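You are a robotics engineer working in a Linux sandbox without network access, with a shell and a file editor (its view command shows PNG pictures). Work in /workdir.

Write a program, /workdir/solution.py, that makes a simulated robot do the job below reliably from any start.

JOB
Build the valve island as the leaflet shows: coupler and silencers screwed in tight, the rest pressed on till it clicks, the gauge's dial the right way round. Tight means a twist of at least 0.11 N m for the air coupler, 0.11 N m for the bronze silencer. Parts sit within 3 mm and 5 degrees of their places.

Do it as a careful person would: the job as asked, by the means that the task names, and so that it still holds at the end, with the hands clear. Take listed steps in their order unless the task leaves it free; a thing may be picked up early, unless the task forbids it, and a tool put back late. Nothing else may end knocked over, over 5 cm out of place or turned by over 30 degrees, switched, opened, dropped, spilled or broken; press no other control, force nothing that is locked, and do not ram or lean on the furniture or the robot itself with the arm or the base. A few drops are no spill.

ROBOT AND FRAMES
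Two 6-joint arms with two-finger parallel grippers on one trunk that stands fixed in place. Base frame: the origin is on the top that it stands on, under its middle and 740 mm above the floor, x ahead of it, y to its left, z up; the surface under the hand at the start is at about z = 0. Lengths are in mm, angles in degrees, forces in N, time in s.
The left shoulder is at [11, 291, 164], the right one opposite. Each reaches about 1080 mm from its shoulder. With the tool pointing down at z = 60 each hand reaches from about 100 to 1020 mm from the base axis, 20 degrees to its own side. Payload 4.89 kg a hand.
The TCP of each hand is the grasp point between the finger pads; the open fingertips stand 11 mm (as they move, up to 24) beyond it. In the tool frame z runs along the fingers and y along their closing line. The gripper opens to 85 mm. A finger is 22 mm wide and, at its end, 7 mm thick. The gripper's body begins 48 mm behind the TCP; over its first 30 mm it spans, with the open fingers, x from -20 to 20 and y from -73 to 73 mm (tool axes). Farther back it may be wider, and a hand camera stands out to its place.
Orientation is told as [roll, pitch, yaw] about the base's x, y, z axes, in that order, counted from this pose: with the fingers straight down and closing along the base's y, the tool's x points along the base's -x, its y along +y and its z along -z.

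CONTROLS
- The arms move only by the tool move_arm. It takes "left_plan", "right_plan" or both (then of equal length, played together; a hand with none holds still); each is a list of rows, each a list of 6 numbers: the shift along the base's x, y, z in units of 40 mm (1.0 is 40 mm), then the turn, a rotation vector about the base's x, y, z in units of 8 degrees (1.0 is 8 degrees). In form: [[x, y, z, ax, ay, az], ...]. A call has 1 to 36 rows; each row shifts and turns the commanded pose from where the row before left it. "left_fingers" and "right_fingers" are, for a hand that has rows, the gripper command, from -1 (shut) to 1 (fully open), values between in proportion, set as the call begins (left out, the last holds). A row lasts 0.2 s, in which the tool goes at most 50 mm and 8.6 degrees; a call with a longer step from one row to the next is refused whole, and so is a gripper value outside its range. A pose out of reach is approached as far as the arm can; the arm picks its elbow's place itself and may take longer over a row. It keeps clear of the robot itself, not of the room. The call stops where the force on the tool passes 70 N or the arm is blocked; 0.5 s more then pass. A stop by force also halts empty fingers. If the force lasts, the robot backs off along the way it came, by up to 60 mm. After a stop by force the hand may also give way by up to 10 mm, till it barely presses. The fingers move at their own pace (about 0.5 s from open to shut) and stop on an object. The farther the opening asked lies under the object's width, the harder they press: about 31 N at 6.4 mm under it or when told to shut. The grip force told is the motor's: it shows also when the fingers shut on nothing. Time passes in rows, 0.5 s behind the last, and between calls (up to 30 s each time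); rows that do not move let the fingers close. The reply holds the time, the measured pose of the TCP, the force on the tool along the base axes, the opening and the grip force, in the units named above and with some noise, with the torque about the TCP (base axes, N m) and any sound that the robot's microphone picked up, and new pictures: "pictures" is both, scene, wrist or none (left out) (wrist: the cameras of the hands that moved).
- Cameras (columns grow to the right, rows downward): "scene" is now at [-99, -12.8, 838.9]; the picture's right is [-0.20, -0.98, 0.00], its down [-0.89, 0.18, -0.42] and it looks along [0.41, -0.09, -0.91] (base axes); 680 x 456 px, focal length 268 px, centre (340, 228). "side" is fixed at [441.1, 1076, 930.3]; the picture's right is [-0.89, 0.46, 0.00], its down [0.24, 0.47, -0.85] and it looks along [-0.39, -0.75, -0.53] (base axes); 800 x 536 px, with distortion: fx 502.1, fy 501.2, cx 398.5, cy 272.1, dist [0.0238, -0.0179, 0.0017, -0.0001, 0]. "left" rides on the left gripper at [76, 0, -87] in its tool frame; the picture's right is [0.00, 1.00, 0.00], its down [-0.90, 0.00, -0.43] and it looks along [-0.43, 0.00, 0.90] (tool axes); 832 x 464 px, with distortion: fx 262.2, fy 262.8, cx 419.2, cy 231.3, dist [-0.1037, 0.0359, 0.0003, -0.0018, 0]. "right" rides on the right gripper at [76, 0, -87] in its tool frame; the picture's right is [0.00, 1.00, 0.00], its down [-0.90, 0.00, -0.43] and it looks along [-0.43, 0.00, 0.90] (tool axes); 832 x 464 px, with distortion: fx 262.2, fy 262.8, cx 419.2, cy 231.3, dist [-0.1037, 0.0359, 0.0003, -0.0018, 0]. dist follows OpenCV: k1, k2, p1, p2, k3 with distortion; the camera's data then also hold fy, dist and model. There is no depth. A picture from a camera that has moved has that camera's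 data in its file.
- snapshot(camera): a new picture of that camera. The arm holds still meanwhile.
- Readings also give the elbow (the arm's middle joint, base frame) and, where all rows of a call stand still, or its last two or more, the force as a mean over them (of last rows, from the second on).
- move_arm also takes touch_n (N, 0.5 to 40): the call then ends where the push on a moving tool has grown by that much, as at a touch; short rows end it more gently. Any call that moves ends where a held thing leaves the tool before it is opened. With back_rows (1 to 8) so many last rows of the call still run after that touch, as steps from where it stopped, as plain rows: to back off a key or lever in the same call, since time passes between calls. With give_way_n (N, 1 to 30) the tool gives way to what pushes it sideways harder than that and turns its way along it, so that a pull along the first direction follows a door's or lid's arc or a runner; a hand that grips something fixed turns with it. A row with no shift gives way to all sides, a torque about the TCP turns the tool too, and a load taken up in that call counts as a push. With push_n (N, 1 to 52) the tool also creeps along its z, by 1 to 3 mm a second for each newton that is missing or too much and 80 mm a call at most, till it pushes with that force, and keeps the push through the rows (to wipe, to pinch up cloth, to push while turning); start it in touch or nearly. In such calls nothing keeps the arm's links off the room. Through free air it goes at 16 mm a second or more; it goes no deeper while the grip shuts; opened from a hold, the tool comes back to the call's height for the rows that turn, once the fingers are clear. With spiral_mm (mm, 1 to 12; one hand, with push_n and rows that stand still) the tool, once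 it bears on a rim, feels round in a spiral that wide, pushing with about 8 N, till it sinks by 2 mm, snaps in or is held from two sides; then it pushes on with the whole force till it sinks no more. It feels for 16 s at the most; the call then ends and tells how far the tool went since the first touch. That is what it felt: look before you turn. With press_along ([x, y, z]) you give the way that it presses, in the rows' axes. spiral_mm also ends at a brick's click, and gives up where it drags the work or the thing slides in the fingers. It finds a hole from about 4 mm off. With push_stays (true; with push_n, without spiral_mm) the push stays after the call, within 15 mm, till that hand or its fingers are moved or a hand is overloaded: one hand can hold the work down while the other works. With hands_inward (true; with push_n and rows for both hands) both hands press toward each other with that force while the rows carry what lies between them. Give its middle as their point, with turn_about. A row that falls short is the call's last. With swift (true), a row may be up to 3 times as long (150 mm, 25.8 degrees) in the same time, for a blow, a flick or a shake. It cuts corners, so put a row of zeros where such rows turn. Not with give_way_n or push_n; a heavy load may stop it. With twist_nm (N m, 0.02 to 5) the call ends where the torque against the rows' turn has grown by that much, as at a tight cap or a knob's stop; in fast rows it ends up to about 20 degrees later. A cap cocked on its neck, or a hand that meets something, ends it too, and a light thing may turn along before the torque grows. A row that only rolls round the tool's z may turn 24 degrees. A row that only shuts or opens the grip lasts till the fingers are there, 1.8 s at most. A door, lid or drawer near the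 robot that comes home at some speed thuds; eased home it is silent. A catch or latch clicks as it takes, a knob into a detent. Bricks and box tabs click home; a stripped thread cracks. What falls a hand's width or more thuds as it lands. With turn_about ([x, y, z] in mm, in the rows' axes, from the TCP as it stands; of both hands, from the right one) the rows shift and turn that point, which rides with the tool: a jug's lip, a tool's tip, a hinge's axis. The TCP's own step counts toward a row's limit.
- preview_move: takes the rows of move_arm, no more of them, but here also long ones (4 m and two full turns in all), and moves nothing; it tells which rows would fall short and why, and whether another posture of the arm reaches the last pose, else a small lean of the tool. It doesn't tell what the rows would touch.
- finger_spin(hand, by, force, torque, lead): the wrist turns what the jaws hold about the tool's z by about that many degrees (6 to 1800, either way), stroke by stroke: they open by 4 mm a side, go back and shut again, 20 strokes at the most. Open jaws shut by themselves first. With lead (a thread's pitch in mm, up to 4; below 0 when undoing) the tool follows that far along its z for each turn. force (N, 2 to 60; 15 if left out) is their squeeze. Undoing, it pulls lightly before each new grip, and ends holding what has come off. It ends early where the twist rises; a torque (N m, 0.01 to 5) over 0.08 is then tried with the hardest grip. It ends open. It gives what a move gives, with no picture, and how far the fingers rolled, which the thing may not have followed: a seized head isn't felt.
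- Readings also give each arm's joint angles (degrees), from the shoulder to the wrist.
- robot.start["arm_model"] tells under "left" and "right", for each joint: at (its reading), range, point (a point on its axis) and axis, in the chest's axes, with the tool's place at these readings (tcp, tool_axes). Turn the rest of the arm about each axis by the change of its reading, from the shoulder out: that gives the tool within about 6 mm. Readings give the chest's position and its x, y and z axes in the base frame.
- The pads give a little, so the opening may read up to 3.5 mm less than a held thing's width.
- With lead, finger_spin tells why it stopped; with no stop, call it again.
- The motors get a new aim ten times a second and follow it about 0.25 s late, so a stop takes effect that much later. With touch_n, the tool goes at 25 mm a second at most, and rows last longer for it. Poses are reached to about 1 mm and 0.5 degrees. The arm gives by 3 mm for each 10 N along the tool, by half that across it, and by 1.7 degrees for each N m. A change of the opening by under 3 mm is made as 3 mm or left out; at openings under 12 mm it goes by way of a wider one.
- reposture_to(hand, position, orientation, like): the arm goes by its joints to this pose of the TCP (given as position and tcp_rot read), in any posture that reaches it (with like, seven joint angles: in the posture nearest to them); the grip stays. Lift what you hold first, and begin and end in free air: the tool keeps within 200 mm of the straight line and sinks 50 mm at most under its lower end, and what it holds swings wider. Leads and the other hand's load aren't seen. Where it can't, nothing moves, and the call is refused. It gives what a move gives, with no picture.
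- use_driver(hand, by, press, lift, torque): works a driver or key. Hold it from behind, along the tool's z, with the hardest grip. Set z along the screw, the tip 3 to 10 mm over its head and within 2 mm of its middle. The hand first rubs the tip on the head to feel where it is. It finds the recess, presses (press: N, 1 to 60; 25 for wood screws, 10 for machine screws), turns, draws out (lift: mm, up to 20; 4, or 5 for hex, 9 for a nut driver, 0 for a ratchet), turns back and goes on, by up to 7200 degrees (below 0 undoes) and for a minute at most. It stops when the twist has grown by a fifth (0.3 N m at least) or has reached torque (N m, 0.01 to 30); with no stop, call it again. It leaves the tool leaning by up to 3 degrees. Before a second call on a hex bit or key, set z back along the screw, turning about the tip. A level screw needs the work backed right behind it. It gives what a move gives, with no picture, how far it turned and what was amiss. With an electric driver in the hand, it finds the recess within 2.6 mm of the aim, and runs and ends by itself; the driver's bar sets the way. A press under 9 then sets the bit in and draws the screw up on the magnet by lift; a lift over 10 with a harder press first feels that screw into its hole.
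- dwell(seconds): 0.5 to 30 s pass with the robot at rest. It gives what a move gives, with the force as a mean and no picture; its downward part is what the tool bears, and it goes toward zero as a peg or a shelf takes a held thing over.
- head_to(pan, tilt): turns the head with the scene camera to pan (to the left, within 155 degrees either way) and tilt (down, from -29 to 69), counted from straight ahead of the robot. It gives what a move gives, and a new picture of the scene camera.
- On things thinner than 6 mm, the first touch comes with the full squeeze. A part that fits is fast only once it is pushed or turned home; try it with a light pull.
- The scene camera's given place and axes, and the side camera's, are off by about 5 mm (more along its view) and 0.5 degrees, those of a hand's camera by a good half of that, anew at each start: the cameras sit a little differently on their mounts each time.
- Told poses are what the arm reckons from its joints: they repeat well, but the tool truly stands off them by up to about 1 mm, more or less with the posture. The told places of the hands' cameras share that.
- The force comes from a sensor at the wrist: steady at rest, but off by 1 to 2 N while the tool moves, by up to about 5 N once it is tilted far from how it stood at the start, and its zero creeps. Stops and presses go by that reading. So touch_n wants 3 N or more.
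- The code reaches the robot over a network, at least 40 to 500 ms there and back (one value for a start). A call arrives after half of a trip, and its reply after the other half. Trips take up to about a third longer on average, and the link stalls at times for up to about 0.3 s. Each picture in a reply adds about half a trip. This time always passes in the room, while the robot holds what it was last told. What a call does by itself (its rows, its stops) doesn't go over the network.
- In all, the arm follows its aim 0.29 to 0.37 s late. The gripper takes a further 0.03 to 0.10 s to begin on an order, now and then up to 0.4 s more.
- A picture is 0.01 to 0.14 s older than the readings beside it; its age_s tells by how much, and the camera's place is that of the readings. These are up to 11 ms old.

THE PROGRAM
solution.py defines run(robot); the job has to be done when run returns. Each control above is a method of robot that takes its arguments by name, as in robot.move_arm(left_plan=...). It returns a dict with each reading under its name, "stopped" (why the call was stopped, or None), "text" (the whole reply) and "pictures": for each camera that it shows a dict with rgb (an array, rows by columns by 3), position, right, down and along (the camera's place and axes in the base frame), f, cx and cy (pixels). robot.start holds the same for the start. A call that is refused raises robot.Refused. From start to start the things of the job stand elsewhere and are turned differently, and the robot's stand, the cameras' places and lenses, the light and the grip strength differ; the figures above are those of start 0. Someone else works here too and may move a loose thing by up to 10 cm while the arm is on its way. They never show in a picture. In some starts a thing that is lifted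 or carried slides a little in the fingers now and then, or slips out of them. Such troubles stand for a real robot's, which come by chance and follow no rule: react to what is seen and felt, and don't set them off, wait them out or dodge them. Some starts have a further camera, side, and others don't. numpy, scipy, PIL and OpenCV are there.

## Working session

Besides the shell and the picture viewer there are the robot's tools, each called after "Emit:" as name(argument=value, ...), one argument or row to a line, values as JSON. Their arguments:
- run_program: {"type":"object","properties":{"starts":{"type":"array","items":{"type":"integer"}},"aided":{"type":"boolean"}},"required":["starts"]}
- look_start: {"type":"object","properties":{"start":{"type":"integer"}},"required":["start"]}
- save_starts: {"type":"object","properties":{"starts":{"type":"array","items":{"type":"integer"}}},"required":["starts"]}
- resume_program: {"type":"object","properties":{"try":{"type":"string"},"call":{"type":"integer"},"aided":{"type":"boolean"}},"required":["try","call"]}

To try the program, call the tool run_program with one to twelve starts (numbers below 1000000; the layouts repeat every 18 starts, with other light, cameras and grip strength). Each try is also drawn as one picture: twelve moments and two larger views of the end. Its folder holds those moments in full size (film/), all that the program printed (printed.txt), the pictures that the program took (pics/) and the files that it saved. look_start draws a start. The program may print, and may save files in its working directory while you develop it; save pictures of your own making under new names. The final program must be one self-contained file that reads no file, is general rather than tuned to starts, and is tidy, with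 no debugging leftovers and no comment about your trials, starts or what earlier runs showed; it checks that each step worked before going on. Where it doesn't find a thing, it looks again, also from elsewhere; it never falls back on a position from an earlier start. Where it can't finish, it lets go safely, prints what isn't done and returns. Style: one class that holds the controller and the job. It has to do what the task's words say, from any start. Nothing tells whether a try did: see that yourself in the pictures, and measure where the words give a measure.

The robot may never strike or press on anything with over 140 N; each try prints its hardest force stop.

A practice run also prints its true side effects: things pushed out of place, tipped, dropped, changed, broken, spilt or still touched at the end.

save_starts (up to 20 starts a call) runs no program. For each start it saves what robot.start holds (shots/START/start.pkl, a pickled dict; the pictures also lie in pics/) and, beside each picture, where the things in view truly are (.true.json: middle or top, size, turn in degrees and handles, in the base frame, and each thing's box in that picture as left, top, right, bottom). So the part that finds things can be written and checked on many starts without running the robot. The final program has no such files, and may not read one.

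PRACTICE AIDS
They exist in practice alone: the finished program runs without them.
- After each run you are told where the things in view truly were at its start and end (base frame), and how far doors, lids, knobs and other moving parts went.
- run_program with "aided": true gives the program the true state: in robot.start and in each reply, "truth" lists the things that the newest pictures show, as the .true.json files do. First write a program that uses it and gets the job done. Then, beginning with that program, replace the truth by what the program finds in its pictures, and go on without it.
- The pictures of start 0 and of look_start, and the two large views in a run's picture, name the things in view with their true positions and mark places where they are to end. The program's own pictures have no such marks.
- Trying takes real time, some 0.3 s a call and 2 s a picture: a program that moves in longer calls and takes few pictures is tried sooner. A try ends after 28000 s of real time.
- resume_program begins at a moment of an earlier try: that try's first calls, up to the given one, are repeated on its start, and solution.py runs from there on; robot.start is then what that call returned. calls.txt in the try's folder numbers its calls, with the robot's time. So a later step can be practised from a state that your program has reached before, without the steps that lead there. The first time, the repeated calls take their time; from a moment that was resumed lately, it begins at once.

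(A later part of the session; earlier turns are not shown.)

Emit:
run_program(
  starts=[211,212,213,214,215],
)

```text
start 211: the program ran to its end; ended at 1545 s after 547 calls; force stops 0; side effects: none; picture: runs/030_start211/film.png
truly, at the start (base frame, mm): air coupler middle [353.0, -180.0, 14.0], turned -122.0 degrees; bronze silencer middle [397.0, -192.0, 10.0], turned -136.0 degrees; bronze silencer middle [362.0, -317.0, 34.0], turned 90.0 degrees; orange solenoid valve middle [387.0, 443.0, 12.0], turned 60.0 degrees; blue solenoid valve middle [174.0, 144.0, 12.0], turned 69.0 degrees; green solenoid valve middle [133.0, 234.0, 12.0], turned -102.0 degrees; blue solenoid valve middle [260.0, 303.0, 26.0], turned -89.0 degrees; green solenoid valve middle [432.0, 249.0, 12.0], turned -116.0 degrees; push-in fitting middle [172.0, -113.0, 8.0], turned 143.0 degrees; push-in fitting middle [271.0, -387.0, 8.0], turned -8.0 degrees; push-in fitting middle [217.0, -80.0, 8.0], turned -171.0 degrees; push-in fitting middle [130.0, -196.0, 8.0], turned 38.0 degrees; push-in fitting middle [189.0, -174.0, 8.0], turned -6.0 degrees; pressure gauge middle [300.0, -317.0, 28.0], turned -90.0 degrees; leaflet middle [587.0, 12.0, 133.0], turned -91.0 degrees
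truly, at the end (base frame, mm): air coupler middle [276.0, 158.0, 53.0], turned -45.0 degrees; bronze silencer middle [344.0, -138.0, 50.0], turned -124.0 degrees; bronze silencer middle [278.0, -138.0, 50.0], turned 124.0 degrees; orange solenoid valve middle [330.0, 110.0, 62.0], turned -90.0 degrees; blue solenoid valve middle [330.0, -40.0, 62.0], turned -91.0 degrees; green solenoid valve middle [330.0, -90.0, 62.0], turned -90.0 degrees; blue solenoid valve middle [330.0, 60.0, 62.0], turned -90.0 degrees; green solenoid valve middle [330.0, 10.0, 62.0], turned -89.0 degrees; push-in fitting middle [270.0, 60.0, 42.0], turned -110.0 degrees; push-in fitting middle [270.0, -90.0, 42.0], turned 49.0 degrees; push-in fitting middle [270.0, 110.0, 42.0], turned 39.0 degrees; push-in fitting middle [270.0, -40.0, 42.0], turned -137.0 degrees; push-in fitting middle [270.0, 10.0, 42.0], turned -48.0 degrees; pressure gauge middle [344.0, 158.0, 44.0], turned -90.0 degrees

start 212: the program ran to its end; ended at 1686 s after 596 calls; force stops 0; side effects: none; picture: runs/030_start212/film.png
truly, at the start (base frame, mm): air coupler middle [409.0, -316.0, 11.0], turned 84.0 degrees; bronze silencer middle [362.0, -370.0, 34.0], turned 90.0 degrees; bronze silencer middle [399.0, -448.0, 10.0], turned -178.0 degrees; orange solenoid valve middle [460.0, 257.0, 12.0], turned -9.0 degrees; blue solenoid valve middle [234.0, 181.0, 12.0], turned 50.0 degrees; green solenoid valve middle [299.0, 329.0, 12.0], turned -97.0 degrees; blue solenoid valve middle [447.0, 43.0, 12.0], turned -170.0 degrees; green solenoid valve middle [451.0, 161.0, 12.0], turned -148.0 degrees; push-in fitting middle [429.0, -200.0, 8.0], turned -58.0 degrees; push-in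 fitting middle [66.0, -171.0, 8.0], turned 82.0 degrees; push-in fitting middle [404.0, -95.0, 8.0], turned -93.0 degrees; push-in fitting middle [434.0, -258.0, 8.0], turned -63.0 degrees; pressure gauge middle [454.0, -483.0, 19.0], turned -72.0 degrees; leaflet middle [613.0, -147.0, 133.0], turned -87.0 degrees
truly, at the end (base frame, mm): air coupler middle [276.0, 58.0, 53.0], turned -94.0 degrees; bronze silencer middle [278.0, -238.0, 50.0], turned 61.0 degrees; bronze silencer middle [344.0, -238.0, 50.0], turned -78.0 degrees; orange solenoid valve middle [330.0, 10.0, 62.0], turned -90.0 degrees; blue solenoid valve middle [330.0, -140.0, 62.0], turned -90.0 degrees; green solenoid valve middle [330.0, -190.0, 62.0], turned -90.0 degrees; blue solenoid valve middle [330.0, -40.0, 62.0], turned -90.0 degrees; green solenoid valve middle [330.0, -90.0, 63.0], turned -90.0 degrees; push-in fitting middle [270.0, -40.0, 42.0], turned -33.0 degrees; push-in fitting middle [270.0, -90.0, 42.0], turned -74.0 degrees; push-in fitting middle [270.0, -190.0, 42.0], turned 84.0 degrees; push-in fitting middle [270.0, 10.0, 42.0], turned -42.0 degrees; push-in fitting middle [270.0, -140.0, 42.0], turned 156.0 degrees; pressure gauge middle [344.0, 58.0, 44.0], turned -91.0 degrees

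start 213: the program ran to its end; ended at 1889 s after 663 calls; force stops 0; side effects: none; picture: runs/030_start213/film.png
truly, at the start (base frame, mm): air coupler middle [456.0, -238.0, 11.0], turned 45.0 degrees; bronze silencer middle [393.0, -334.0, 10.0], turned 178.0 degrees; bronze silencer middle [396.0, -395.0, 10.0], turned -175.0 degrees; orange solenoid valve middle [365.0, 235.0, 26.0], turned -72.0 degrees; blue solenoid valve middle [219.0, 155.0, 12.0], turned 166.0 degrees; green solenoid valve middle [136.0, 123.0, 12.0], turned 101.0 degrees; blue solenoid valve middle [413.0, 103.0, 12.0], turned 139.0 degrees; green solenoid valve middle [478.0, 242.0, 12.0], turned -103.0 degrees; push-in fitting middle [216.0, -37.0, 8.0], turned -84.0 degrees; push-in fitting middle [430.0, -196.0, 8.0], turned 55.0 degrees; push-in fitting middle [417.0, -148.0, 8.0], turned 22.0 degrees; push-in fitting middle [477.0, -132.0, 8.0], turned -160.0 degrees; pressure gauge middle [290.0, -533.0, 19.0], turned -170.0 degrees; leaflet middle [609.0, -90.0, 133.0], turned -90.0 degrees
truly, at the end (base frame, mm): air coupler middle [276.0, 58.0, 53.0], turned 159.0 degrees; bronze silencer middle [278.0, -238.0, 50.0], turned 32.0 degrees; bronze silencer middle [344.0, -238.0, 50.0], turned -127.0 degrees; orange solenoid valve middle [330.0, 9.0, 62.0], turned -90.0 degrees; blue solenoid valve middle [330.0, -140.0, 62.0], turned -90.0 degrees; green solenoid valve middle [330.0, -90.0, 62.0], turned -90.0 degrees; blue solenoid valve middle [330.0, -40.0, 62.0], turned -90.0 degrees; green solenoid valve middle [330.0, -190.0, 62.0], turned -90.0 degrees; push-in fitting middle [270.0, -190.0, 42.0], turned 146.0 degrees; push-in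 fitting middle [270.0, -40.0, 42.0], turned 58.0 degrees; push-in fitting middle [270.0, -140.0, 42.0], turned 126.0 degrees; push-in fitting middle [270.0, -90.0, 42.0], turned 120.0 degrees; push-in fitting middle [270.0, 10.0, 42.0], turned -139.0 degrees; pressure gauge middle [344.0, 58.0, 44.0], turned -91.0 degrees

start 214: the program ran to its end; ended at 1449 s after 526 calls; force stops 0; side effects: none; picture: runs/030_start214/film.png
truly, at the start (base frame, mm): air coupler middle [400.0, -246.0, 11.0], turned -166.0 degrees; bronze silencer middle [362.0, -270.0, 34.0], turned 90.0 degrees; bronze silencer middle [425.0, -307.0, 10.0], turned 162.0 degrees; orange solenoid valve middle [400.0, 383.0, 12.0], turned 174.0 degrees; blue solenoid valve middle [114.0, 172.0, 12.0], turned -28.0 degrees; green solenoid valve middle [201.0, 379.0, 12.0], turned -48.0 degrees; blue solenoid valve middle [331.0, 260.0, 12.0], turned -41.0 degrees; green solenoid valve middle [464.0, 290.0, 12.0], turned -118.0 degrees; push-in fitting middle [464.0, -126.0, 8.0], turned -168.0 degrees; push-in fitting middle [144.0, -258.0, 8.0], turned 100.0 degrees; push-in fitting middle [295.0, -418.0, 8.0], turned 132.0 degrees; push-in fitting middle [435.0, -79.0, 8.0], turned 71.0 degrees; push-in fitting middle [207.0, -284.0, 8.0], turned 59.0 degrees; pressure gauge middle [432.0, -437.0, 19.0], turned 29.0 degrees; leaflet middle [615.0, -2.0, 133.0], turned -90.0 degrees
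truly, at the end (base frame, mm): air coupler middle [276.0, 158.0, 53.0], turned -105.0 degrees; bronze silencer middle [278.0, -138.0, 50.0], turned 110.0 degrees; bronze silencer middle [344.0, -138.0, 50.0], turned -82.0 degrees; orange solenoid valve middle [330.0, 110.0, 62.0], turned -90.0 degrees; blue solenoid valve middle [330.0, -40.0, 62.0], turned -89.0 degrees; green solenoid valve middle [330.0, -90.0, 62.0], turned -90.0 degrees; blue solenoid valve middle [330.0, 60.0, 62.0], turned -90.0 degrees; green solenoid valve middle [330.0, 10.0, 62.0], turned -90.0 degrees; push-in fitting middle [270.0, 60.0, 42.0], turned -62.0 degrees; push-in fitting middle [270.0, 10.0, 42.0], turned -121.0 degrees; push-in fitting middle [270.0, -90.0, 42.0], turned -50.0 degrees; push-in fitting middle [270.0, 110.0, 42.0], turned 164.0 degrees; push-in fitting middle [270.0, -40.0, 42.0], turned 26.0 degrees; pressure gauge middle [344.0, 158.0, 44.0], turned -90.0 degrees

start 215: the program ran to its end; ended at 1598 s after 561 calls; force stops 0; side effects: none; picture: runs/030_start215/film.png
truly, at the start (base frame, mm): air coupler middle [368.0, -294.0, 19.0], turned 1.0 degrees; bronze silencer middle [403.0, -376.0, 10.0], turned -175.0 degrees; bronze silencer middle [339.0, -493.0, 10.0], turned -37.0 degrees; orange solenoid valve middle [108.0, 81.0, 12.0], turned -165.0 degrees; blue solenoid valve middle [200.0, 115.0, 12.0], turned -47.0 degrees; green solenoid valve middle [115.0, 243.0, 12.0], turned -95.0 degrees; blue solenoid valve middle [316.0, 133.0, 12.0], turned -150.0 degrees; green solenoid valve middle [424.0, 148.0, 12.0], turned 13.0 degrees; push-in fitting middle [218.0, -169.0, 8.0], turned -6.0 degrees; push-in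 fitting middle [181.0, -232.0, 8.0], turned -72.0 degrees; push-in fitting middle [442.0, -239.0, 8.0], turned -3.0 degrees; push-in fitting middle [201.0, 3.0, 8.0], turned -144.0 degrees; push-in fitting middle [443.0, -65.0, 8.0], turned -104.0 degrees; pressure gauge middle [207.0, -399.0, 19.0], turned -168.0 degrees; leaflet middle [596.0, -78.0, 133.0], turned -84.0 degrees
truly, at the end (base frame, mm): air coupler middle [276.0, 58.0, 53.0], turned -78.0 degrees; bronze silencer middle [278.0, -238.0, 50.0], turned 91.0 degrees; bronze silencer middle [344.0, -238.0, 50.0], turned 58.0 degrees; orange solenoid valve middle [330.0, 10.0, 62.0], turned -89.0 degrees; blue solenoid valve middle [330.0, -140.0, 62.0], turned -89.0 degrees; green solenoid valve middle [330.0, -190.0, 62.0], turned -90.0 degrees; blue solenoid valve middle [330.0, -40.0, 62.0], turned -90.0 degrees; green solenoid valve middle [330.0, -90.0, 62.0], turned -90.0 degrees; push-in fitting middle [270.0, 10.0, 42.0], turned -27.0 degrees; push-in fitting middle [270.0, -140.0, 42.0], turned -98.0 degrees; push-in fitting middle [270.0, -190.0, 42.0], turned -89.0 degrees; push-in fitting middle [270.0, -40.0, 42.0], turned -11.0 degrees; push-in fitting middle [270.0, -90.0, 42.0], turned -60.0 degrees; pressure gauge middle [344.0, 58.0, 44.0], turned -90.0 degrees
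```

```bash
cd /workdir; md5sum solution.py; wc -l solution.py; ls runs | tail -5; wc -c runs/028*/printed.txt runs/029*/printed.txt runs/030*/printed.txt; python3 -c "import ast;ast.parse(open('solution.py').read());print('ok')"
```

```text
b5a6e50c51df16e5ee92ae53cbc8121d  solution.py
1666 solution.py
030_start211
030_start212
030_start213
030_start214
030_start215
0 runs/028_start198/printed.txt
0 runs/028_start199/printed.txt
0 runs/028_start200/printed.txt
0 runs/028_start201/printed.txt
0 runs/028_start202/printed.txt
0 runs/028_start203/printed.txt
0 runs/028_start204/printed.txt
0 runs/028_start205/printed.txt
0 runs/029_start206/printed.txt
0 runs/029_start207/printed.txt
0 runs/029_start208/printed.txt
0 runs/029_start209/printed.txt
0 runs/029_start210/printed.txt
0 runs/030_start211/printed.txt
0 runs/030_start212/printed.txt
0 runs/030_start213/printed.txt
0 runs/030_start214/printed.txt
0 runs/030_start215/printed.txt
0 total
ok
```

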